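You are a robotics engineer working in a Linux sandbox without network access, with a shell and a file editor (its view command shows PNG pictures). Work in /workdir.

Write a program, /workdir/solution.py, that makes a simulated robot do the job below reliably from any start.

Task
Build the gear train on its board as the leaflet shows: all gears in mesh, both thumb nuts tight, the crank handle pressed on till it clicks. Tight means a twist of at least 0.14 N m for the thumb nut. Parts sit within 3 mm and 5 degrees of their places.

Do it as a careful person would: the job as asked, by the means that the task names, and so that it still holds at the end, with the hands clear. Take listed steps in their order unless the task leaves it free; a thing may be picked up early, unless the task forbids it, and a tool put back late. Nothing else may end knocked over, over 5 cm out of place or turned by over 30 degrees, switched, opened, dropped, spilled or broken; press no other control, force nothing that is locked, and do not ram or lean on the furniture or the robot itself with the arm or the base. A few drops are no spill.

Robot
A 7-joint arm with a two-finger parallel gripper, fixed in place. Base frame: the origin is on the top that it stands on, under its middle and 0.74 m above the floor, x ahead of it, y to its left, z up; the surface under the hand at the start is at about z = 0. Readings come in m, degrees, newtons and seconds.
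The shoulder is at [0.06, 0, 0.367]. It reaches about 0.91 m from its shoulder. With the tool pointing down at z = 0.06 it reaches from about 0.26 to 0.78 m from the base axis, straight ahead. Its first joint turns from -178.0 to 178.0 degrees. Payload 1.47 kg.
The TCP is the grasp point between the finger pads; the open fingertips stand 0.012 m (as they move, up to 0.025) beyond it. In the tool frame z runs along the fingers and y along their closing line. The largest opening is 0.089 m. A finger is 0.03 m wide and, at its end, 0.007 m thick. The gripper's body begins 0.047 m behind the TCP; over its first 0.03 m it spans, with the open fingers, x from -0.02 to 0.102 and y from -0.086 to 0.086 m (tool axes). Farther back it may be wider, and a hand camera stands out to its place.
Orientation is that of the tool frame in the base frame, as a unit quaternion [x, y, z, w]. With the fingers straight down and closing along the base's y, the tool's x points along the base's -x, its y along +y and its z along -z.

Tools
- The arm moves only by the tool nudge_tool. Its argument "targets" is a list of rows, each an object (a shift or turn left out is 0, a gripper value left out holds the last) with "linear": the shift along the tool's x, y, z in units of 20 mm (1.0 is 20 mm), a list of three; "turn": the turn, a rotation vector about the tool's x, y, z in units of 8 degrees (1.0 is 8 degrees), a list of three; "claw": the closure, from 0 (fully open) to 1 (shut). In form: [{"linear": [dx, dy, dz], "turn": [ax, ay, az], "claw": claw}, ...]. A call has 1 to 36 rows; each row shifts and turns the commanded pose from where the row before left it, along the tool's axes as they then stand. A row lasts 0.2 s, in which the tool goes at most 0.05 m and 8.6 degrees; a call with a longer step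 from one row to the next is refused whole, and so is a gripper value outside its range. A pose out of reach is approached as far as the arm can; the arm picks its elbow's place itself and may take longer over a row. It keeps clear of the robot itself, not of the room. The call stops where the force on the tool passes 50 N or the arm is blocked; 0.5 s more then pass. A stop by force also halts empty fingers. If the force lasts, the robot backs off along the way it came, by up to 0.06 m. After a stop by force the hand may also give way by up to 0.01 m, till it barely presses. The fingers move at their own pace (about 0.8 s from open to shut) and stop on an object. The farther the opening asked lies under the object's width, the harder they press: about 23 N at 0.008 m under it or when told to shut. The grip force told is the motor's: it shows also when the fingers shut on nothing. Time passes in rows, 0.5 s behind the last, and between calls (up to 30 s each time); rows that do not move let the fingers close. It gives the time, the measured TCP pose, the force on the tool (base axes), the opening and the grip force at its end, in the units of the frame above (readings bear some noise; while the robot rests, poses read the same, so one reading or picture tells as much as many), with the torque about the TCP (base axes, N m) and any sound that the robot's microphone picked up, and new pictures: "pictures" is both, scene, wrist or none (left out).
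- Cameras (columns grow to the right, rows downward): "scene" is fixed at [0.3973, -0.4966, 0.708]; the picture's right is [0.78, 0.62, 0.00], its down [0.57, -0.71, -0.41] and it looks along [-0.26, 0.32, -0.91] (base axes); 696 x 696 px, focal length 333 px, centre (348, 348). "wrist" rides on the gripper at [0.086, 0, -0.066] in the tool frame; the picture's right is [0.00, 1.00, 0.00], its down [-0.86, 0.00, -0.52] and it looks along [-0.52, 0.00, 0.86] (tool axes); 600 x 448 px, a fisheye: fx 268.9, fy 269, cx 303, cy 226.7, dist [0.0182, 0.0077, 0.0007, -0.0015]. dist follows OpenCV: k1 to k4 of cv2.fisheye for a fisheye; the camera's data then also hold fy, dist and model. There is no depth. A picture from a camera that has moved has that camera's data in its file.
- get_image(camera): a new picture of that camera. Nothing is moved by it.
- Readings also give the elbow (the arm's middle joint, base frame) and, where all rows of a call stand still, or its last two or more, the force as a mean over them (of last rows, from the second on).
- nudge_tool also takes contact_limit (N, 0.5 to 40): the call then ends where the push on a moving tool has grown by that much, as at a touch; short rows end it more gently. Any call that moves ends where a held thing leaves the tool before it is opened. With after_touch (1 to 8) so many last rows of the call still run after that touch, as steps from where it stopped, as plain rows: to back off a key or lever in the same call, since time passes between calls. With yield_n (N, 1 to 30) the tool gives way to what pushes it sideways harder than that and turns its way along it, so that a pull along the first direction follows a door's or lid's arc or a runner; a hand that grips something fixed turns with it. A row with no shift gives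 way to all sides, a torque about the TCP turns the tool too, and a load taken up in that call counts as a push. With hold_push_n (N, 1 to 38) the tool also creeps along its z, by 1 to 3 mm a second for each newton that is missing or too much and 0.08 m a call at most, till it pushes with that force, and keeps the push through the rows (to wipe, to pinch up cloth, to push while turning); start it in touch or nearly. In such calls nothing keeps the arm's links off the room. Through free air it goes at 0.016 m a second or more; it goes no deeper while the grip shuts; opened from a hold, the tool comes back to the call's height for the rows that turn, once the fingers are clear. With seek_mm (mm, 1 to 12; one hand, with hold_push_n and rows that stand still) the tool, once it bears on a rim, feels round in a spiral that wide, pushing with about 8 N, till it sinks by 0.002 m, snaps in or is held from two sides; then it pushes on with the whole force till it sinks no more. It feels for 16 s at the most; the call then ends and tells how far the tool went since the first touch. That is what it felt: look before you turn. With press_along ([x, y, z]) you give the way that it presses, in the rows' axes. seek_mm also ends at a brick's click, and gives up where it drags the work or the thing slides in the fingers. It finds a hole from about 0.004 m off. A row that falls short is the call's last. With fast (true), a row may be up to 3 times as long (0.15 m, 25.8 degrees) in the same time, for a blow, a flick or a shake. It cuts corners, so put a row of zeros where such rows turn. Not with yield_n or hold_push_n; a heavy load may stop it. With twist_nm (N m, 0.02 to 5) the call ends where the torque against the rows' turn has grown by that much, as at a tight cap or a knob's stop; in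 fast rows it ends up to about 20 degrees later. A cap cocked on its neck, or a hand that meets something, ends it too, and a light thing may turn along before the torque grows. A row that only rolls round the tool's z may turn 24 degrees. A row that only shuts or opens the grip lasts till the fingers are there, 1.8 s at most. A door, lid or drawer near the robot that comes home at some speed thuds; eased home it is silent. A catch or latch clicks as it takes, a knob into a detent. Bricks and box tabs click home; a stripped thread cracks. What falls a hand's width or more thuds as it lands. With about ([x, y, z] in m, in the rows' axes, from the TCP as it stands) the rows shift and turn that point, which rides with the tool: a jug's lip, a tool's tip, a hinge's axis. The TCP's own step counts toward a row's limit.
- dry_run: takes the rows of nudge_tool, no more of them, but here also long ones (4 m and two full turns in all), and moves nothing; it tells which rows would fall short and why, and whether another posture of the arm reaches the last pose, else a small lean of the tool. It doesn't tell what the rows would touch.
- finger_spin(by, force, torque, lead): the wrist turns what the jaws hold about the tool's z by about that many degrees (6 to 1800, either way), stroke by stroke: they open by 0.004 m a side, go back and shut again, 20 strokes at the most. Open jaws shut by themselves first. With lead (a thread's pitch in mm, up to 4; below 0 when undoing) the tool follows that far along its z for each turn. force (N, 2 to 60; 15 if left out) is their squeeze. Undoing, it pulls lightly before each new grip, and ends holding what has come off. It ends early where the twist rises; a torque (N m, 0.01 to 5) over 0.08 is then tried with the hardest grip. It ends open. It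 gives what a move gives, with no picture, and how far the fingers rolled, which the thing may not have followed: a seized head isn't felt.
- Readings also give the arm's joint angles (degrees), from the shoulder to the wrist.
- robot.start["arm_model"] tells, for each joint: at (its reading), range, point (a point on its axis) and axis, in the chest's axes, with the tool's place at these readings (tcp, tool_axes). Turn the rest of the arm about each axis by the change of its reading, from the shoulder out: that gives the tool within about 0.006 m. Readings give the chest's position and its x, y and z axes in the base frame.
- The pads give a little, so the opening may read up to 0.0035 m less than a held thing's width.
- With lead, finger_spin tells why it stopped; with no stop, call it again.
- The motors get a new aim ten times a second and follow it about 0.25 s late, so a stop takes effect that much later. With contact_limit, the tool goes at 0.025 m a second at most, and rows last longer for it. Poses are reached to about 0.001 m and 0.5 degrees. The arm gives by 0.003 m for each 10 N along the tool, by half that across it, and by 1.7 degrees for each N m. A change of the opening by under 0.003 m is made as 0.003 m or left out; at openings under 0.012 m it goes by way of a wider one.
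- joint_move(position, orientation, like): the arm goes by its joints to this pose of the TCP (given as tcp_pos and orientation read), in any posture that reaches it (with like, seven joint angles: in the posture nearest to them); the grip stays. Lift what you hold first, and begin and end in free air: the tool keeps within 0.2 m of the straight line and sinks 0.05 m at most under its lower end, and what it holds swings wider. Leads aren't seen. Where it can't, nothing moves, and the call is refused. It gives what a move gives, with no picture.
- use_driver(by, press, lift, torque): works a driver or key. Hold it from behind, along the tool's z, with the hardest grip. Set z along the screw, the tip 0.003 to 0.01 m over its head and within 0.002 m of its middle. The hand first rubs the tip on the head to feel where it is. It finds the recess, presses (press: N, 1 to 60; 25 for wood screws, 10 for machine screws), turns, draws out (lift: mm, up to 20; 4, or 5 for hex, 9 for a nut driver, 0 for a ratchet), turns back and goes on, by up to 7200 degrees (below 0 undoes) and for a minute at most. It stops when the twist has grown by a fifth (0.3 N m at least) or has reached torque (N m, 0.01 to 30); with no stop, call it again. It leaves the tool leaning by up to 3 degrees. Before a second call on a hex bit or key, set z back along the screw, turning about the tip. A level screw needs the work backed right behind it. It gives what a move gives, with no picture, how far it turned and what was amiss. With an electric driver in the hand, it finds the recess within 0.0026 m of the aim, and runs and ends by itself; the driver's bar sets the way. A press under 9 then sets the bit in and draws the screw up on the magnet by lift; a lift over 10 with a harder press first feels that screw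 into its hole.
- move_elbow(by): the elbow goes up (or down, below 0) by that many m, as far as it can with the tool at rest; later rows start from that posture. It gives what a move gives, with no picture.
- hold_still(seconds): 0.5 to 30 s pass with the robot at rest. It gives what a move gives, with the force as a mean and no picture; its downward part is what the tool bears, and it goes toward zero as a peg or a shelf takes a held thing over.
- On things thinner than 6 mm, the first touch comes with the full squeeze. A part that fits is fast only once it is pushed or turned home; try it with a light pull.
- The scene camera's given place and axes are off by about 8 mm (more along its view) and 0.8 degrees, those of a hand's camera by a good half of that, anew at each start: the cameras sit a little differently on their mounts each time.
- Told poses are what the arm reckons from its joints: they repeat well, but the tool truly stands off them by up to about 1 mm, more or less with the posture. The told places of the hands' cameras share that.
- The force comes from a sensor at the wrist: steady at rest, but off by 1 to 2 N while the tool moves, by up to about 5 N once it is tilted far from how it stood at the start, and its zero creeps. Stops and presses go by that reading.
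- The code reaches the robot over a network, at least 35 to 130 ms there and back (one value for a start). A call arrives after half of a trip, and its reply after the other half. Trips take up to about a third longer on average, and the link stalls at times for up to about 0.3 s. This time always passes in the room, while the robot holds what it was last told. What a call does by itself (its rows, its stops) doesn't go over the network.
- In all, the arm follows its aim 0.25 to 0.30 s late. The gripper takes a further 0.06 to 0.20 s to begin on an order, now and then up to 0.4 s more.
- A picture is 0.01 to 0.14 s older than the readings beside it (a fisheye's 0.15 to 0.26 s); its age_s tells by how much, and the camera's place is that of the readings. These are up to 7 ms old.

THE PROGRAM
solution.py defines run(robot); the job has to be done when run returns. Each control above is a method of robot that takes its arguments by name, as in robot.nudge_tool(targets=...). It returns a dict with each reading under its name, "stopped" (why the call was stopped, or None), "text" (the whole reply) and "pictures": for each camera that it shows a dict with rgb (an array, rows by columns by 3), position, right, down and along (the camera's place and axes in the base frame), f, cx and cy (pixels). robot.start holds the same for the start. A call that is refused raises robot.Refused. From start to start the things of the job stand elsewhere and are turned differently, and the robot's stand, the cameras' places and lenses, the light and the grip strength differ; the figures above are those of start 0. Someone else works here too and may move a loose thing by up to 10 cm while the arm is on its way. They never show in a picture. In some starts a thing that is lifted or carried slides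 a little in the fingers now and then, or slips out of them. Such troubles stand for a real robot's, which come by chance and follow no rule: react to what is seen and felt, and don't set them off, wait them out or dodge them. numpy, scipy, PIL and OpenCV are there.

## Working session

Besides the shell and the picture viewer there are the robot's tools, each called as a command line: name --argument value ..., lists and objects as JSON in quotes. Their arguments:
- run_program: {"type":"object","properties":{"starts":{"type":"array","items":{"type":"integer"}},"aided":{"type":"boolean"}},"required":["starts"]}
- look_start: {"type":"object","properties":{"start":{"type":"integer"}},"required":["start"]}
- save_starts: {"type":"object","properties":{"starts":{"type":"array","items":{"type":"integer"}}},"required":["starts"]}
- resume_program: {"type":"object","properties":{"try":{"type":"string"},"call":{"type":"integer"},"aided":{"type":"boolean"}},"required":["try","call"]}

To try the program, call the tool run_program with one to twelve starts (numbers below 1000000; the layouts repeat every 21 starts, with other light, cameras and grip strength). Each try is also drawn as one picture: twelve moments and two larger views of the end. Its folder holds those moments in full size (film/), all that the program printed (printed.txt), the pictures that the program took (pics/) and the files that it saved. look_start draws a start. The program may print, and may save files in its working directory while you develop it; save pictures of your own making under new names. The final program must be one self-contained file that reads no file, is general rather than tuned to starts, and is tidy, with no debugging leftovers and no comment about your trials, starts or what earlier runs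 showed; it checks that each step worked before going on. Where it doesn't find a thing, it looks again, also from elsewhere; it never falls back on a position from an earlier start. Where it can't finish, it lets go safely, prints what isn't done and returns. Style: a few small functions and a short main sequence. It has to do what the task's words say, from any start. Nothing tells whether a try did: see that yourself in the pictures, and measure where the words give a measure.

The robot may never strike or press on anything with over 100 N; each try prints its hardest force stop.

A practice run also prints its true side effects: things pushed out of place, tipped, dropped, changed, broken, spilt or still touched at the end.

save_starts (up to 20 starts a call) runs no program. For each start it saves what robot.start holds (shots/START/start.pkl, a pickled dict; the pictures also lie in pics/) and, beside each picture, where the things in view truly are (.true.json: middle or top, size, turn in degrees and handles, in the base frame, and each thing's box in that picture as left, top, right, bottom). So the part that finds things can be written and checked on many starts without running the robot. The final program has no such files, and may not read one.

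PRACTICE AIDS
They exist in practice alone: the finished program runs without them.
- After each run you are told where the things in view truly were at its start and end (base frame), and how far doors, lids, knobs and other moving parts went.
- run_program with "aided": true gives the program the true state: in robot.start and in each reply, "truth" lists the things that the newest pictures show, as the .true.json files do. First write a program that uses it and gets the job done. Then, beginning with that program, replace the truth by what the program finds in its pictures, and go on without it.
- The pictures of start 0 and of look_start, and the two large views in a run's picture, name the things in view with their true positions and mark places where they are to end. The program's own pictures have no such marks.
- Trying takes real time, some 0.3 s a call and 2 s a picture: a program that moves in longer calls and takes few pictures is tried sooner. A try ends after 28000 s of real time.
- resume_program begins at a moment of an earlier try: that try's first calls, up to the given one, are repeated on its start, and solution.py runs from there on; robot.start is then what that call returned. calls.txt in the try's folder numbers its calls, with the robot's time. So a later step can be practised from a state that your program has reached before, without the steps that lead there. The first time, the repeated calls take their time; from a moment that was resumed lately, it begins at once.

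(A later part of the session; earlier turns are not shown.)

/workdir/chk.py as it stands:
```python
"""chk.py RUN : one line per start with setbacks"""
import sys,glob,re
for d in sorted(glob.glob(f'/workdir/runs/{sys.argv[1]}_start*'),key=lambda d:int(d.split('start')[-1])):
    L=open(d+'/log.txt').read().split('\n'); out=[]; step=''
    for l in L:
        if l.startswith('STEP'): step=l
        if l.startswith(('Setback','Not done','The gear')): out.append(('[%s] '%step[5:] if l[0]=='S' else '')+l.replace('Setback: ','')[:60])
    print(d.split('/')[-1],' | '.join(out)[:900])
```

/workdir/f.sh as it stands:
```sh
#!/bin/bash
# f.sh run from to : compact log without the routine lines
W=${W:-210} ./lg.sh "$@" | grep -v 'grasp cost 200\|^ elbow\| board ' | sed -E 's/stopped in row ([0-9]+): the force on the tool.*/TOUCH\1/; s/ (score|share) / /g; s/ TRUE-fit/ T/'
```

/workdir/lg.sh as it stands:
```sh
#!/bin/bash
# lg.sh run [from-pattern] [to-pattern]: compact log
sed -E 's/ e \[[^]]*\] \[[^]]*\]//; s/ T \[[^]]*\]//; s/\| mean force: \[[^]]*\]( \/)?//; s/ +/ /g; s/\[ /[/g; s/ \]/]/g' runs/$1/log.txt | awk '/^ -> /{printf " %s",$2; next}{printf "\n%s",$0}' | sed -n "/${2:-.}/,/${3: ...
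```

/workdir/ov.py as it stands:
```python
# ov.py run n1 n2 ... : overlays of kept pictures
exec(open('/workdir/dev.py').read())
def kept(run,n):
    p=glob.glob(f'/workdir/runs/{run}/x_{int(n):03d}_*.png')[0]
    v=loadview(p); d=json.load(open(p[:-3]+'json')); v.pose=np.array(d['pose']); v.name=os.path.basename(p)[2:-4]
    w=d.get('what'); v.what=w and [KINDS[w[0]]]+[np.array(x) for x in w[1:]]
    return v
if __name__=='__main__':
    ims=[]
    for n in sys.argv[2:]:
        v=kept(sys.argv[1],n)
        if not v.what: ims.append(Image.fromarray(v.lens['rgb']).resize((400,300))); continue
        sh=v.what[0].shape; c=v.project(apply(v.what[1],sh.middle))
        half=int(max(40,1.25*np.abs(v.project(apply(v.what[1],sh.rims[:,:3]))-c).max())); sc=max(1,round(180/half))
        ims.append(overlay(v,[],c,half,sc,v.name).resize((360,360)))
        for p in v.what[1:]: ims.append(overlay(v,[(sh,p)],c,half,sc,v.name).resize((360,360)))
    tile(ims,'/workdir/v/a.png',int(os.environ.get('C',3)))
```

run_program --starts '[25,26,32]' --aided true

```text
start 25: the program ran to its end; ended at 947 s after 546 calls; force stops 0; side effects: none; picture: runs/026_start25/film.png
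truly, at the start (base frame, m): drive pinion middle [0.372, -0.066, 0.029], turned -37.0 degrees; double gear middle [0.463, 0.185, 0.011], turned 167.0 degrees; double gear middle [0.215, 0.096, 0.011], turned -50.0 degrees; double gear middle [0.169, 0.222, 0.011], turned -58.0 degrees; output gear middle [0.401, 0.032, 0.012], turned -130.0 degrees; short spacer middle [0.281, -0.398, 0.006], turned -172.0 degrees; short spacer middle [0.194, -0.53, 0.006], turned -98.0 degrees; medium spacer middle [0.403, -0.428, 0.012], turned -76.0 degrees; medium spacer middle [0.198, -0.667, 0.012], turned -79.0 degrees; long spacer middle [0.154, -0.265, 0.017], turned 5.0 degrees; bridge bar middle [0.406, -0.234, 0.005], turned -54.0 degrees; hand crank middle [0.007, -0.277, 0.011], turned -172.0 degrees; output pointer middle [0.222, -0.739, 0.005], turned -71.0 degrees; thumb nut middle [0.348, -0.46, 0.007], turned -26.0 degrees; thumb nut middle [0.413, -0.334, 0.007], turned 130.0 degrees; crank handle middle [0.212, -0.43, 0.009], turned -90.0 degrees
truly, at the end (base frame, m): drive pinion middle [0.26, -0.094, 0.05], turned -90.0 degrees; double gear middle [0.26, -0.147, 0.032], turned 71.0 degrees; double gear middle [0.26, -0.2, 0.044], turned 129.0 degrees; double gear middle [0.213, -0.236, 0.033], turned 39.0 degrees; output gear middle [0.401, 0.032, 0.012], turned -130.0 degrees; short spacer middle [0.194, -0.53, 0.006], turned -98.0 degrees; medium spacer middle [0.26, -0.253, 0.033], turned -126.0 degrees; medium spacer middle [0.198, -0.667, 0.012], turned -79.0 degrees; long spacer middle [0.26, -0.305, 0.038], turned -143.0 degrees; bridge bar middle [0.406, -0.234, 0.005], turned -54.0 degrees; hand crank middle [0.007, -0.277, 0.011], turned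 -172.0 degrees; output pointer middle [0.222, -0.739, 0.005], turned -71.0 degrees; thumb nut middle [0.348, -0.46, 0.007], turned -26.0 degrees; thumb nut middle [0.415, -0.334, 0.007], turned 132.0 degrees; crank handle middle [0.212, -0.43, 0.009], turned -90.0 degrees; gear train leaflet middle [0.577, -0.213, 0.133], turned -91.0 degrees
built 6 | Setback: the short spacer is not in the fingers | Setback: the medium spacer is not in the fingers | Setback: the long spacer is not in the fingers | Setback: the pinion is not in the fingers | Setback: the blue gear is not in the fingers | Setback: the red gear is not in the fingers | Setback: the green gear is not in the fingers | Setback: something is in the way of the green gear | Setback: something is in the way of the green gear | Setback: something is in the way of the green gear | Setback: something is in the way of the green gear | Not done: green gear, output gear, medium spacer, sho

start 26: the program ran to its end; ended at 874 s after 510 calls; force stops 2, the hardest at 58 N; side effects: none; picture: runs/026_start26/film.png
truly, at the start (base frame, m): drive pinion middle [0.364, -0.352, 0.029], turned -10.0 degrees; double gear middle [0.395, 0.059, 0.011], turned -169.0 degrees; double gear middle [0.381, -0.124, 0.011], turned -8.0 degrees; double gear middle [0.27, 0.157, 0.011], turned -30.0 degrees; output gear middle [0.381, -0.241, 0.012], turned -168.0 degrees; short spacer middle [0.303, -0.758, 0.006], turned -14.0 degrees; short spacer middle [0.322, -0.58, 0.006], turned 120.0 degrees; medium spacer middle [0.251, -0.761, 0.012], turned 90.0 degrees; medium spacer middle [0.342, -0.69, 0.012], turned -17.0 degrees; long spacer middle [0.424, -0.32, 0.017], turned -64.0 degrees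; bridge bar middle [0.153, -0.312, 0.005], turned 75.0 degrees; hand crank middle [0.351, -0.477, 0.011], turned 86.0 degrees; output pointer middle [0.395, -0.585, 0.005], turned -28.0 degrees; thumb nut middle [0.301, -0.529, 0.007], turned 128.0 degrees; thumb nut middle [0.267, -0.655, 0.007], turned 170.0 degrees; crank handle middle [0.176, -0.558, 0.009], turned -107.0 degrees
truly, at the end (base frame, m): drive pinion middle [0.26, -0.194, 0.05], turned 91.0 degrees; double gear middle [0.26, -0.247, 0.032], turned 132.0 degrees; double gear middle [0.378, -0.191, 0.011], turned -160.0 degrees; double gear middle [0.27, 0.157, 0.011], turned -30.0 degrees; output gear middle [0.382, -0.243, 0.012], turned -170.0 degrees; short spacer middle [0.26, -0.3, 0.027], turned -12.0 degrees; short spacer middle [0.144, -0.632, 0.01], turned 96.0 degrees; medium spacer middle [0.251, -0.761, 0.012], turned 90.0 degrees; medium spacer middle [0.26, -0.353, 0.033], turned -50.0 degrees; long spacer middle [0.26, -0.405, 0.038], turned 156.0 degrees; bridge bar middle [0.153, -0.312, 0.005], turned 75.0 degrees; hand crank middle [0.351, -0.477, 0.011], turned 86.0 degrees; output pointer middle [0.395, -0.585, 0.005], turned -28.0 degrees; thumb nut middle [0.301, -0.529, 0.007], turned 128.0 degrees; thumb nut middle [0.267, -0.655, 0.007], turned 170.0 degrees; crank handle middle [0.176, -0.558, 0.009], turned -107.0 degrees
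built 5 | Setback: the short spacer is not in the fingers | Setback: the medium spacer is not in the fingers | Setback: the way is barred | Setback: the long spacer is not in the fingers | Setback: the way is barred | Setback: something is in the way of the long spacer | Setback: the pinion is not in the fingers | Setback: the blue gear is not in the fingers | Setback: the red gear is not in the fingers | Setback: the red gear is no longer where it was | Setback: the red gear is no longer where it was | Setback: the red gear is no longer where it was | Setback: the red gear is no longer where it was | N

start 32: the program ran to its end; ended at 1014 s after 617 calls; force stops 0; side effects: gt short on the floor; picture: runs/026_start32/film.png
truly, at the start (base frame, m): drive pinion middle [0.316, 0.017, 0.029], turned -10.0 degrees; double gear middle [0.392, 0.142, 0.011], turned 96.0 degrees; double gear middle [0.192, 0.114, 0.011], turned 176.0 degrees; double gear middle [0.323, 0.277, 0.011], turned -47.0 degrees; output gear middle [0.405, -0.133, 0.012], turned 141.0 degrees; short spacer middle [0.36, -0.62, 0.006], turned -144.0 degrees; short spacer middle [0.08, -0.277, 0.006], turned 154.0 degrees; medium spacer middle [0.335, -0.246, 0.012], turned 45.0 degrees; medium spacer middle [0.345, -0.417, 0.012], turned 27.0 degrees; long spacer middle [0.417, -0.642, 0.017], turned 142.0 degrees; bridge bar middle [0.423, -0.269, 0.005], turned 68.0 degrees; hand crank middle [0.313, -0.719, 0.011], turned 126.0 degrees; output pointer middle [0.222, -0.624, 0.005], turned -154.0 degrees; thumb nut middle [0.15, -0.544, 0.007], turned -156.0 degrees; thumb nut middle [0.235, -0.463, 0.007], turned -101.0 degrees; crank handle middle [0.372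, -0.469, 0.009], turned -14.0 degrees
truly, at the end (base frame, m): drive pinion middle [0.316, 0.017, 0.029], turned -10.0 degrees; double gear middle [0.392, 0.142, 0.011], turned 96.0 degrees; double gear middle [0.192, 0.114, 0.011], turned 176.0 degrees; double gear middle [0.323, 0.277, 0.011], turned -47.0 degrees; output gear middle [0.405, -0.133, 0.012], turned 141.0 degrees; short spacer middle [0.26, -0.2, 0.027], turned -128.0 degrees; medium spacer middle [0.335, -0.246, 0.012], turned 45.0 degrees; medium spacer middle [0.26, -0.252, 0.033], turned 97.0 degrees; long spacer middle [0.282, -0.354, 0.035], turned 142.0 degrees; bridge bar middle [0.423, -0.269, 0.005], turned 68.0 degrees; hand crank middle [0.313, -0.719, 0.011], turned 126.0 degrees; output pointer middle [0.222, -0.624, 0.005], turned -154.0 degrees; thumb nut middle [0.15, -0.544, 0.007], turned -156.0 degrees; thumb nut middle [0.235, -0.463, 0.007], turned -101.0 degrees; crank handle middle [0.372, -0.469, 0.009], turned -14.0 degrees; gear train leaflet middle [0.579, -0.2, 0.133], turned -90.0 degrees
built 2 | Setback: the short spacer is not in the fingers | Setback: the medium spacer is not in the fingers | Setback: the medium spacer does not go onto its shaft | Setback: the long spacer is not in the fingers | Setback: no long spacer was found | Setback: no long spacer was found | Setback: no long spacer was found | Setback: the long spacer cannot be grasped where it is | Not done: long spacer, pinion, blue gear, red gear, green gear, output
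```

```bash
cd /workdir; python chk.py 026 | sed 's/ is not in the fingers/ LOST/g'; python tsearch.py 026 | grep -v '^    board' | sed 's/array//g'
```

```text
026_start25 [short spacer 2 0 t 134.6] the short spacer LOST | [medium spacer 3 0 t 240.6] the medium spacer LOST | [long spacer 4 0 t 358.7] the long spacer LOST | [pinion 0 0 t 486.9] the pinion LOST | [blue gear 1 0 t 574.5] the blue gear LOST | [red gear 2 0 t 683.3] the red gear LOST | [green gear 3 0 t 777.3] the green gear LOST | [green gear 3 1 t 806.4] something is in the way of the green gear | [green gear 3 2 t 842.8] something is in the way of the green gear | [green gear 3 3 t 878.4] something is in the way of the green gear | [green gear 3 4 t 906.2] something is in the way of the green gear | Not done: green gear, output gear, medium spacer, short spac
026_start26 [short spacer 2 0 t 129.3] the short spacer LOST | [medium spacer 3 0 t 215.2] the medium spacer LOST | [medium spacer 3 1 t 238.3] the way is barred | [long spacer 4 0 t 357.7] the long spacer LOST | [long spacer 4 1 t 377.2] the way is barred | [long spacer 4 2 t 407.4] something is in the way of the long spacer | [pinion 0 0 t 490.0] the pinion LOST | [blue gear 1 0 t 595.8] the blue gear LOST | [red gear 2 0 t 686.8] the red gear LOST | [red gear 2 1 t 708.3] the red gear is no longer where it was | [red gear 2 2 t 745.2] the red gear is no longer where it was | [red gear 2 3 t 785.8] the red gear is no longer where it was | [red gear 2 4 t 825.8] the red gear is no longer where it was | Not done: red gear, green gear, output gear, medium spacer, 
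026_start32 [short spacer 2 0 t 125.3] the short spacer LOST | [medium spacer 3 0 t 208.5] the medium spacer LOST | [medium spacer 3 1 t 244.9] the medium spacer does not go onto its shaft | [long spacer 4 0 t 444.5] the long spacer LOST | [long spacer 4 1 t 467.7] no long spacer was found | [long spacer 4 2 t 593.2] no long spacer was found | [long spacer 4 3 t 684.1] no long spacer was found | [long spacer 4 4 t 991.7] the long spacer cannot be grasped where it is | Not done: long spacer, pinion, blue gear, red gear, green ge
026 25 27 short spacer share  0.61 | true (([107.,  28.,  24.]), 0) | ('err', ([ 0.2,  0.8, -0.4]), 'tilt 0', 'floor 18.0') ['level [0.81 0.42 0.42 0.42]'] 3s
026 25 34 medium spacer share  0.76 | true (([105., 111.,  10.]), 90) | ('err', ([-0.4, -0.6, -0. ]), 'tilt 90', 'floor 0.0') ['level [0.86 0.86 0.84 0.84]'] 1s
026 25 42 long spacer share  0.92 | true (([  41., -125.,   10.]), 90) | ('err', ([ 0.9,  0.6, -0. ]), 'tilt 90', 'floor 0.0') ['level [0.86 0.86 0.85 0.83]'] 3s
026 25 50 pinion share  0.75 | true (([-135.,  112.,   29.]), 0) | ('err', ([ 0.6, -0.4, -0. ]), 'tilt 0', 'floor 0.0') ['level [0.66 0.26 0.25 0.24]'] 5s
026 25 57 blue gear share  0.88 | true (([-121.,   87.,   22.]), 17) | ('err', ([ 1.7,  1.2, -2.4]), 'tilt 22', 'floor 9.4') ['level []'] 1s
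026 25 64 red gear share  0.77 | true (([ -76., -108.,   11.]), 0) | ('err', ([0.7, 0.7, 0. ]), 'tilt 0', 'floor 0.0') ['level [0.74]'] 4s
026 25 71 green gear share  0.81 | true (([ 33., -45.,  34.]), 162) | ('err', ([2. , 0.7, 7.8]), 'tilt 13', 'floor 31.1') ['level []'] 1s
026 25 74 green gear share  0.73 | true (([ 35., -45.,  33.]), 163) | ('err', ([1.7, 2.3, 8. ]), 'tilt 11', 'floor 30.2') ['level []'] 2s
026 25 77 green gear share  0.74 | true (([ 36., -46.,  33.]), 164) | ('err', ([1.7, 2.1, 7.8]), 'tilt 11', 'floor 29.9') ['level []'] 1s
026 25 80 green gear share  0.84 | true (([ 37., -46.,  33.]), 164) | ('err', ([2.5, 0.8, 8.7]), 'tilt 10', 'floor 30.9') ['level []'] 1s
026 26 27 short spacer share  0.00 | true (([ 332., -117.,   10.]), 90) | None [] 0s
026 26 34 medium spacer share  0.97 | true (([144.,  25.,  30.]), 0) | ('err', ([ 1. , -0. , -0.6]), 'tilt 0', 'floor 18.0') ['level [0.93 0.46 0.44 0.42]'] 3s
026 26 37 medium spacer share  0.86 | true (([144.,  25.,  30.]), 0) | ('err', ([ 1. , -0.3, -0.6]), 'tilt 0', 'floor 18.0') ['level [0.95 0.52 0.52 0.51]'] 3s
026 26 45 long spacer share  0.81 | true (([ 75., 102.,  17.]), 180) | ('err', ([ 1. , -0.6,  0.1]), 'tilt 0', 'floor 0.0') ['level [0.88 0.51 0.47 0.47]'] 3s
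026 26 55 pinion share  0.70 | true (([-48.,  31.,  47.]), 0) | ('err', ([ 2.2, -0.9, -0. ]), 'tilt 0', 'floor 18.0') ['level [0.69]'] 3s
026 26 62 blue gear share  0.82 | true (([-361.,  132.,   11.]), 0) | ('err', ([ 1.8, -0. , -0. ]), 'tilt 0', 'floor 0.0') ['level [0.8]'] 3s
026 26 70 red gear share  0.70 | true (([-116.,  115.,   11.]), 180) | ('err', ([ 4.5,  0.4, 10. ]), 'tilt 0', 'floor 10.0') ['level [0.57 0.57 0.56]'] 5s
026 26 73 red gear share  0.67 | true (([-115.,  115.,   11.]), 180) | ('err', ([ 3.1,  0.2, 10. ]), 'tilt 0', 'floor 10.0') ['level [0.56 0.55]'] 4s
026 26 76 red gear share  0.61 | true (([-110.,  114.,   11.]), 180) | ('err', ([3.4, 0.3, 9. ]), 'tilt 0', 'floor 9.0') ['level [0.56 0.56]'] 4s
026 26 79 red gear share  0.61 | true (([-110.,  115.,   11.]), 180) | ('err', ([3.1, 0.5, 9. ]), 'tilt 0', 'floor 9.0') ['level [0.55 0.55]'] 4s
026 32 26 short spacer share  0.24 | true (([  31., -492., -730.]), 90) | None [] 1s
026 32 33 medium spacer share  0.53 | true (([ 72., 207.,  10.]), 90) | ('err', ([-0.9,  0.1, -0. ]), 'tilt 90', 'floor 0.0') ['level [0.72 0.69 0.66 0.65]'] 2s
026 32 46 long spacer share  0.00 | true (([155.,  22.,  35.]), 0) | None [] 0s
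026 32 64 long spacer share  0.00 | true (([155.,  22.,  35.]), 0) | None [] 0s
026 32 85 long spacer share  0.25 | true (([155.,  22.,  35.]), 0) | None [] 2s
026 32 139 long spacer share  1.00 | true (([155.,  22.,  35.]), 0) | ('err', ([ -88., -745.,  -14.]), 'tilt 71', 'floor 11.6') ['level [0.45 0.42 0.38 0.34]'] 3s
```

```bash
cd /workdir
W=330 ./f.sh 026_start26 'STEP medium spacer 3 1' 'STEP pinion' | cut -c1-330; W=200 ./f.sh 026_start32 'STEP medium spacer 3 1' 'STEP medium spacer 3 2'; V=1 python tsearch.py 026_start32/search_046.pkl 026_start32/search_139.pkl 026_start25/search_071.pkl 026_start26/search_070.pkl >/dev/null
```

```text
STEP medium spacer 3 1 t 238.3
 searched medium spacer 0.97 [289.46 -443.06 29.39] tilt 2 T [-2.6 -0.8 -0.4] tilt 0/2
 level [0.93 0.46 0.44 0.42]
 resting 0 [287.96 -444.01 18.] tilt 0
 grasp cost 1 (0, -3, 20)
Setback: the way is barred
 t 263.0 p [273.4 -416.3 101.1] F [0.0, -0.5, 5.5] w 32.0 0.1 q [-40, 26, -22, 126, 24, 33, 39] | stops so far: 1, the hardest at 58 N / TOUCH9
STEP medium spacer 3 2 t 263.0
 searched medium spacer 0.86 [289.51 -442.76 29.76] tilt 1 T [-2.8 -0.5 -0.] tilt 0/1
 level [0.95 0.52 0.52 0.51]
 resting 0 [288.03 -444.31 18.] tilt 0
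 grasp cost 3 (0, 34, 20)
 gripped t 299.1 p [288. -444.7 52.9] F [0.2, -0.1, 0.3] w 20.0 24.9 q [-62, 35, -1, 120, 1, 25, -34] stops so far: 1, the hardest at 58 N
 lowered to -0.3, left 0.8 t 307.8 p [108.3 -456.2 35.4] F [0.3, 0.1, 0.2] w 20.0 25.0 q [-70, 34, -11, 129, 20, 19, -8] | stops so far: 1, the hardest at 58 N
 located medium spacer 0 0.67 0.90 [109.4 -457.05 11.38] 0.0 x_038_near
 grasp cost 1 (0, -6, 20)
 gripped t 323.2 p [109. -457.7 34.1] F [0.1, -0.1, 0.3] w 20.0 24.4 q [-71, 34, -11, 128, 18, 19, -7] stops so far: 1, the hardest at 58 N
 in hand [0.69 0.62 0.61 0.68 0.55 0.64 0.61 0.44] [0.43 -0.53 0.15] [-0.01 0.11 -0.02] swell -0.01 T [-1.4 1. -0.6] tilt 0/0 x_039_held
 lowered to 81.0, left 6.5 t 333.4 p [261.8 -353.4 121.7] F [0.2, 0.0, 0.2] w 20.0 24.6 q [-51, 12, -9, 142, 5, 26, -3] | stops so far: 1, the hardest at 58 N / TOUCH7
 in hand [0.73 0.69 0.67 0.68 0.64 0.68 0.68 0.4] [0.01 -0.54 0.01] [0.1 -0.01 -0.04] swell -0.01 T [-1.9 1.6 0.] tilt 0/0 x_040_held
 lowered to 81.0, left 0.0 t 343.2 p [261.5 -353.7 115.3] F [0.1, 0.0, 0.2] w 20.0 25.2 q [-50, 13, -9, 142, 4, 25, -3] | stops so far: 1, the hardest at 58 N
 lowered to 25.0, left 0.8 t 348.4 p [261.4 -354. 60.1] F [0.3, 0.2, 0.2] w 20.0 25.0 q [-52, 24, -6, 141, 8, 16, -6] | stops so far: 1, the hardest at 58 N
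 lowered to 21.0, left 0.4 t 350.1 p [261.3 -353.8 55.7] F [2.1, 0.0, 0.5] w 20.0 24.7 q [-53, 24, -6, 141, 8, 15, -6] | stops so far: 1, the hardest at 58 N
 inspected medium spacer 0.68 [0.04 0.06 -0.31] yaw 120.0 T [-2. 0.5 -0.8] tilt 0/0 x_041_seat
STEP long spacer 4 0 t 357.7
 located long spacer 0 0.72 0.63 [425.81 -319.54 17.12] 0.0 x_042_near
 grasp cost 1 (0, -4, 20)
 gripped t 371.7 p [425.7 -319.9 43.] F [0.0, -0.1, 0.4] w 20.0 25.1 q [-38, 35, -2, 123, 4, 22, 1] stops so far: 1, the hardest at 58 N
DROPPED t 377.2 p [289.1 -390.9 146.] F [0.2, 0.0, 0.2] w 0.0 20.6 q [-50, 15, -10, 132, 4, 33, -6] stops so far: 1, the hardest at 58 N
Setback: the long spacer is not in the fingers
 t 377.2 p [289.1 -390.9 146.] F [0.2, 0.0, 0.2] w 0.0 20.6 q [-50, 15, -10, 132, 4, 33, -6] stops so far: 1, the hardest at 58 N
STEP long spacer 4 1 t 377.2
 searched long spacer 0.81 [366.51 -373.81 17.09] tilt 3 T [-2.7 -0.7 0.3] tilt 180/3
 level [0.88 0.51 0.47 0.47]
 located long spacer 0 0.66 0.80 [365.93 -375.48 17.13] 0.0 x_046_near
 grasp cost 3 (0, -39, 20)
Setback: the way is barred
 t 407.4 p [350.8 -358.1 83.9] F [-0.2, 0.2, 1.6] w 30.8 0.0 q [-49, 24, -1, 133, 2, 19, 5] | stops so far: 2, the hardest at 58 N / TOUCH5
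STEP long spacer 4 2 t 407.4
 located long spacer 0 0.67 0.85 [365.91 -375.45 17.13] 0.0 x_047_near
 grasp cost 10 (0, 141, 20)
 pick stopped t 424.5 p [366.4 -376.8 57.] F [0.1, -1.0, 3.2] w 36.0 11.2 q [-72, 35, 20, 123, -25, 26, -123] | stops so far: 2, the hardest at 58 N / TOUCH8
Setback: something is in the way of the long spacer
 t 426.1 p [364.8 -372.7 68.4] F [-0.7, 0.6, 3.9] w 30.4 0.9 q [-73, 33, 21, 124, -24, 28, -123] | stops so far: 2, the hardest at 58 N / stopped in row 1: the held thing left the tool; the commanded pose is now the measured one
STEP long spacer 4 3 t 426.1
 located long spacer 0 0.68 0.82 [368.25 -396.71 17.13] 0.0 x_049_near
 grasp cost 1 (0, -8, 20)
 gripped t 467.7 p [368.7 -397.3 43.5] F [0.0, 0.1, 0.5] w 19.6 25.3 q [-60, 37, 7, 119, -11, 24, 16] stops so far: 2, the hardest at 58 N
 in hand [0.58 0.52 0.55 0.55 0.48 0.53 0.46 0.31] [0.13 -0.64 0.02] [0.16 0.15 0.01] swell 0.02 T [-2.1 1.4 -0.7] tilt 180/0 x_050_held
 lowered to 68.0, left -0.3 t 476.5 p [261.9 -406.6 111.2] F [-0.5, -2.6, 1.0] w 19.6 24.8 q [-72, 20, 8, 132, -7, 28, 2] | stops so far: 2, the hardest at 58 N
 lowered to 25.0, left 0.1 t 480.8 p [262.1 -406.6 68.6] F [-0.6, -2.9, 1.3] w 19.6 24.7 q [-71, 27, 6, 131, -8, 22, 3] | stops so far: 2, the hardest at 58 N
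 lowered to 21.0, left 0.1 t 482.4 p [262. -406.6 64.6] F [-0.6, -2.8, 1.0] w 19.6 24.4 q [-71, 28, 6, 131, -9, 21, 3] | stops so far: 2, the hardest at 58 N
 inspected long spacer 0.60 [0.01 0.1 -0.52] yaw 90.0 T [-1.8 0. -0.2] tilt 180/0 x_051_seat
STEP pinion 0 0 t 490.0
STEP medium spacer 3 1 t 244.9
 searched medium spacer 0.53 [470.07 -269.24 10.88] tilt 84 T [-3.3 -1. 1.2] tilt 90/84
 level [0.72 0.69 0.66 0.65]
 located medium spacer 0 0.66 0.39 [465.97 -271.07 11.37] 0.0 x_034_near
 grasp cost 41 (35, 34, 20)
 gripped t 284.6 p [458.3 -270.8 38.6] F [0.0, 0.0, 0.2] w 20.0 20.8 q [-66, 45, 12, 135, -50, -27, -8] 
 in hand [0.35 0.32 0.23 0.26 0.33 0.28 0.24 0.2] [0.23 -0.32 0.09] [0.15 -0.02 1.86] swell -0.05 T [1. 0.9 2.3] tilt 90/1 x_035_held
 lowered to 81.0, left 7.9 t 295.3 p [259.8 -244. 127.5] F [-0.3, -0.1, 1.0] w 20.0 21.0 q [19, 18, -29, 167, 72, -26, 8] | TOUCH5
 in hand [0.32 0.32 0.25 0.19 0.32 0.11 0.34 0.17] [-5.35 -0.18 -3.79] [-0.07 -18.05 0.56] swell -0.00 T [3.2 1.2 2.8] tilt 89/18 x_036_held
 in hand [0.33 0.26 0.12 0.14 0.14 0.24 0.05 0.28] [-0.16 -0.33 -0.07] [0.05 0.02 0.99] swell 0.06 T [3.5 1.6 3.8] tilt 71/0 x_037_held
 lowered to 81.0, left 9.0 t 311.6 p [247.7 -247.8 126.3] F [0.4, -0.4, 1.0] w 20.0 20.9 q [-94, 38, -6, 165, -71, -61, -28] | TOUCH5
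 felt t 328.8 p [248.8 -252. 125.8] F [1.7, 0.6, 3.1] w 20.0 20.9 q [-94, 38, -6, 164, -72, -61, -27] the tool went since the first touch: [0.0011, -0.0044, -0.0004]
 in hand [0.08 0.23 0.24 0.12 0.15 0.07 0.09 0.12] [-0.19 0.69 2.43] [-0.03 0.21 -0.06] swell -0.01 T [1.9 0.5 2.4] tilt 88/0 x_038_held
 lowered to 81.0, left 6.8 t 337.6 p [245.7 -247.7 125.7] F [0.2, -0.5, 0.7] w 20.0 21.0 q [-94, 38, -7, 165, -72, -61, -28] | TOUCH7
 felt t 354.8 p [248.2 -246.4 125.5] F [-1.4, 2.4, 4.6] w 20.0 20.9 q [-93, 38, -7, 164, -72, -61, -27] the tool went since the first touch: [0.0027, 0.0012, 0.0]
Setback: the medium spacer does not go onto its shaft
 t 356.0 p [249.1 -247.5 132.3] F [0.2, -0.2, -0.3] w 20.0 20.5 q [-92, 36, -7, 165, -72, -61, -26] | 
 lowered to -0.3, left -0.0 t 364.0 p [131.4 -438.9 37.5] F [0.0, -0.6, -0.1] w 20.0 20.9 q [-72, 60, -1, 145, 14, -76, 5] | 
STEP medium spacer 3 2 t 366.5
```

View /workdir/v/a.png

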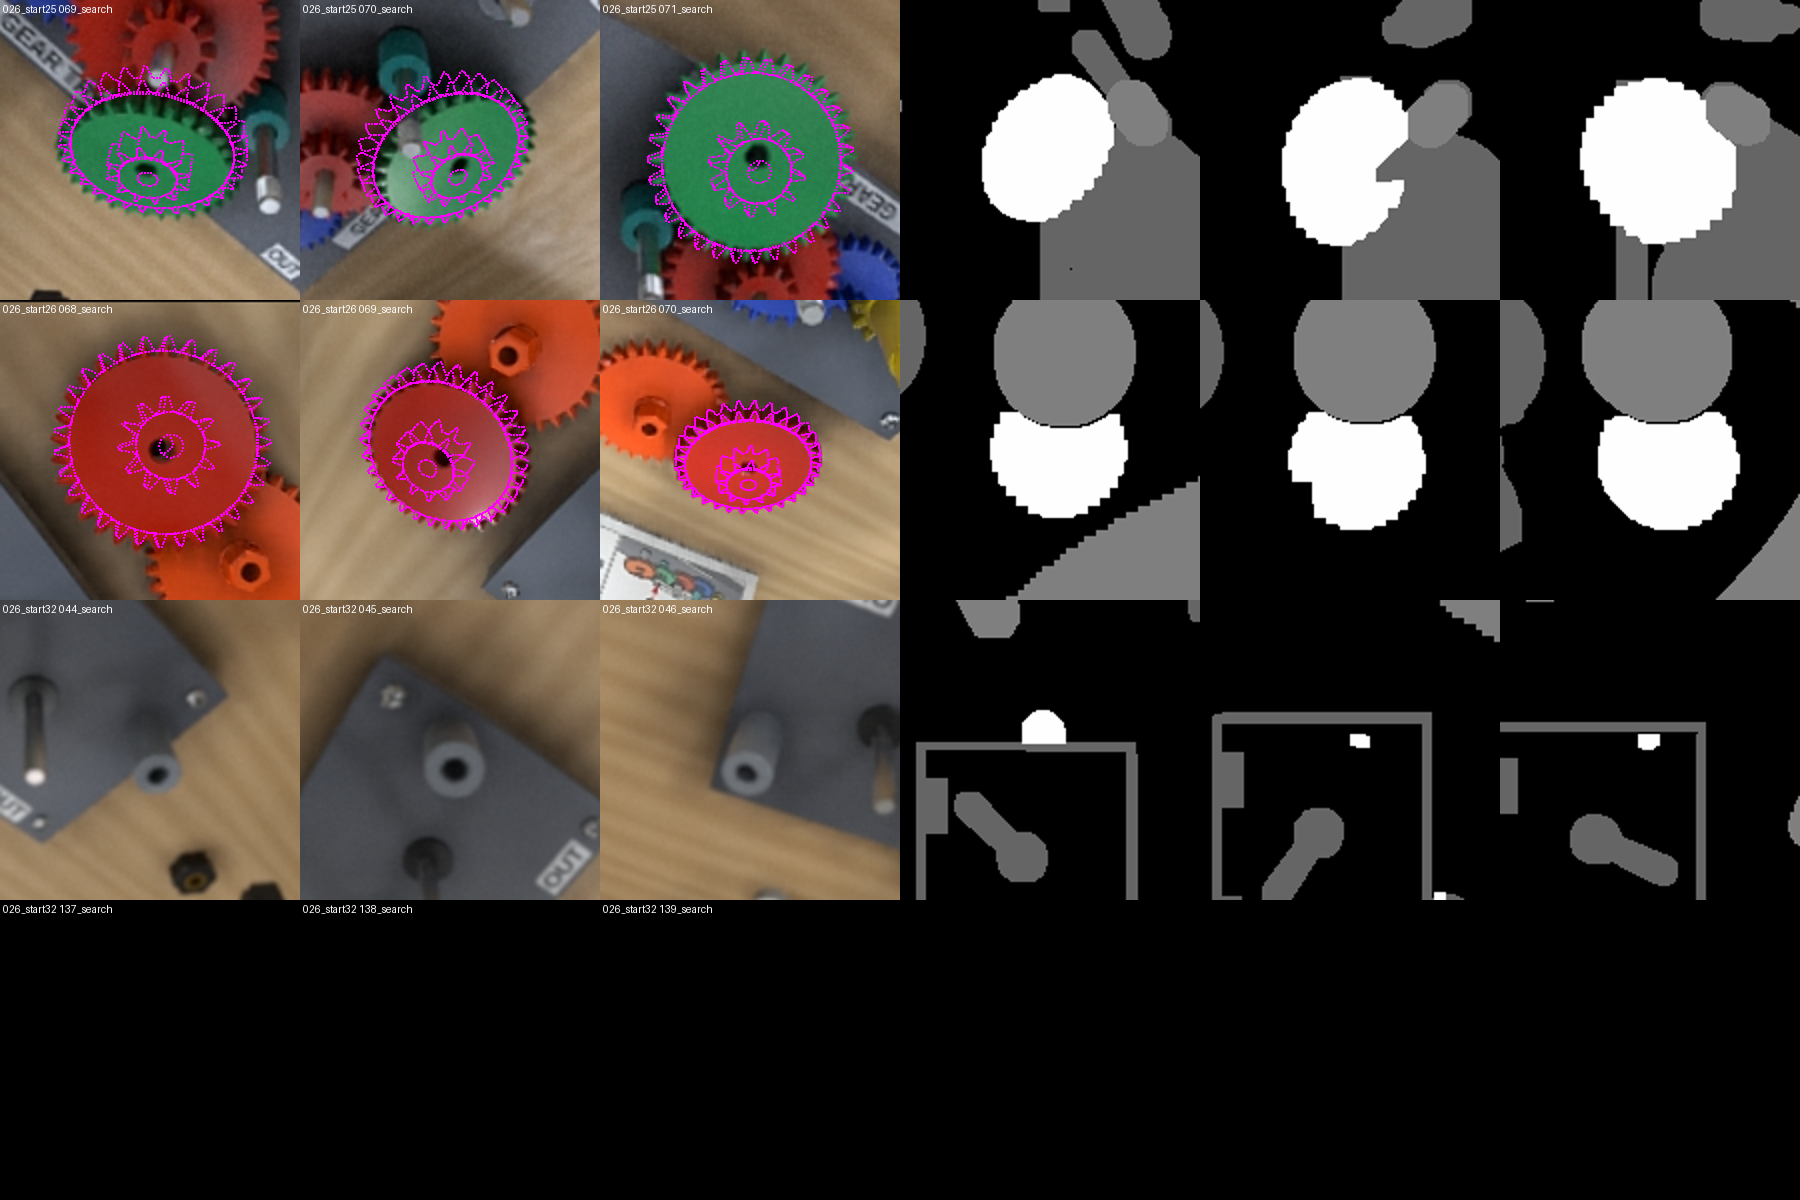

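```bash
cd /workdir; wc -l src/*.py; cat mk.sh; cat devlog.py
```

```text
   62 src/a_geo.py
  135 src/b_shapes.py
  115 src/c_cam.py
  140 src/d_arm.py
  123 src/e_parts.py
   83 src/f_moves.py
   74 src/g_find.py
  286 src/h_detect.py
   94 src/h_fallen.py
   75 src/i_plan.py
  140 src/j_hand.py
  263 src/k_build.py
 1590 total
#!/bin/bash
# mk.sh [extra files]: builds solution.py from src/ plus the extra (dev) files
cd /workdir; cat src/*.py "$@" > solution.py; python -m py_compile solution.py && wc -l solution.py


# ---------------------------------------------------------------- DEV ONLY
import json as _json, time as _time
from PIL import Image as _Image
np.set_printoptions(precision=2, suppress=True, linewidth=200)
def say(arm, tag=''):
    r = arm.reply
    extra = [l for l in r['text'].split('\n') if l.split(':')[0] not in ('time_s','tcp_pos','orientation','wrist_force','wrist_torque','grip_width','finger_force','joint angles','elbow','chest position','chest axes') and not l.startswith('joints allow') and 'picture' not in l]
    e = inv(arm.goal) @ arm.pose
    print(tag, 't', r['time_s'], 'p', arm.pose[:3, 3], 'e', e[:3, 3], rotvec(e).round(1), 'F', r['wrist_force'], 'T', r['wrist_torque'], 'w', round(arm.opening, 1), r['finger_force'], 'q', np.round(arm.joints).astype(int).tolist(), '|', ' / '.join(extra))
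_N=[0]
def keep(view, tag, what=None):
    c = {k: (v.tolist() if hasattr(v, 'tolist') else v) for k, v in view.lens.items() if k != 'rgb'}
    _N[0]+=1; name='x_%03d_%s'%(_N[0],tag)
    _Image.fromarray(view.lens['rgb']).save(name+'.png')
    if view.tool is not None:
        c['tcp'] = (view.tool[:3, 3] / 1000).tolist(); c['quat'] = Rotation.from_matrix(view.tool[:3, :3]).as_quat().tolist(); c['grip'] = view.opening / 1000
    if isinstance(what, Part): what=(what.kind.name, what.pose)
    if what: c['what']=[what[0]]+[p.tolist() for p in what[1:]]
    c['pose'] = view.pose.tolist()
    _json.dump(c, open(name+'.json', 'w'))
    if what: print('      ->',name)
def dev_start(robot):
    import sys
    global _out,_robot
    class _R: last_truth=None
    _robot=_R(); _read=Arm.read
    def read(self,reply):
        if reply.get('truth'): _robot.last_truth=reply['truth']
        _read(self,reply)
    Arm.read=read
    _out=sys.stdout; sys.stdout=open('log.txt','w',buffering=1)
def dev_state(arm, scene):
    import pickle
    _N[0]+=0
    pickle.dump(dict(t=arm.reply['time_s'],mount=arm.mount,board=scene.board,leaflets=scene.leaflets,wood=scene.wood,bare=np.packbits(scene.bare),loose=[(p.kind.name,p.frame,p.lying,p.score) for p in scene.loose],built=[(p.kind.name,p.frame) for p in scene.built]),open('state_%04d.pkl'%arm.reply['time_s'],'wb'))
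def dev_end(arm, scene):
    import sys
    sys.stdout.flush(); sys.stdout=_out
    L=open('log.txt').read().split('\n')
    print('built',len(scene.built),'|',' | '.join(l[:70] for l in L if l.startswith(('Setback','Not done')))[:600])
def dev_truth(view, kind, pose):
    T=_robot.last_truth
    if not T: return ''
    T=T['things'] if isinstance(T,dict) else T
    c=apply(pose,kind.shape.middle)
    t=min(T,key=lambda t:norm(np.multiply(t['centre'],1000)-c))
    return 'TRUE-fit %s tilt %s/%.0f'%((view.tool[:3,:3].T@(np.multiply(t['centre'],1000)-c)).round(1),t['tilt'],tilt(pose))
def dev_search(arm, scene, kind, near):
    import pickle
    T=_robot.last_truth; T=T and (T['things'] if isinstance(T,dict) else T)
    pickle.dump(dict(n=_N[0],kind=kind.name,near=near,truth=T,handle_on=scene.handle_on,mount=arm.mount,board=scene.board,leaflets=scene.leaflets,wood=scene.wood,bare=np.packbits(scene.bare),loose=[(p.kind.name,p.frame,p.lying,p.score) for p in scene.loose],built=[(p.kind.name,p.frame) for p in scene.built]),open('search_%03d.pkl'%_N[0],'wb'))
```

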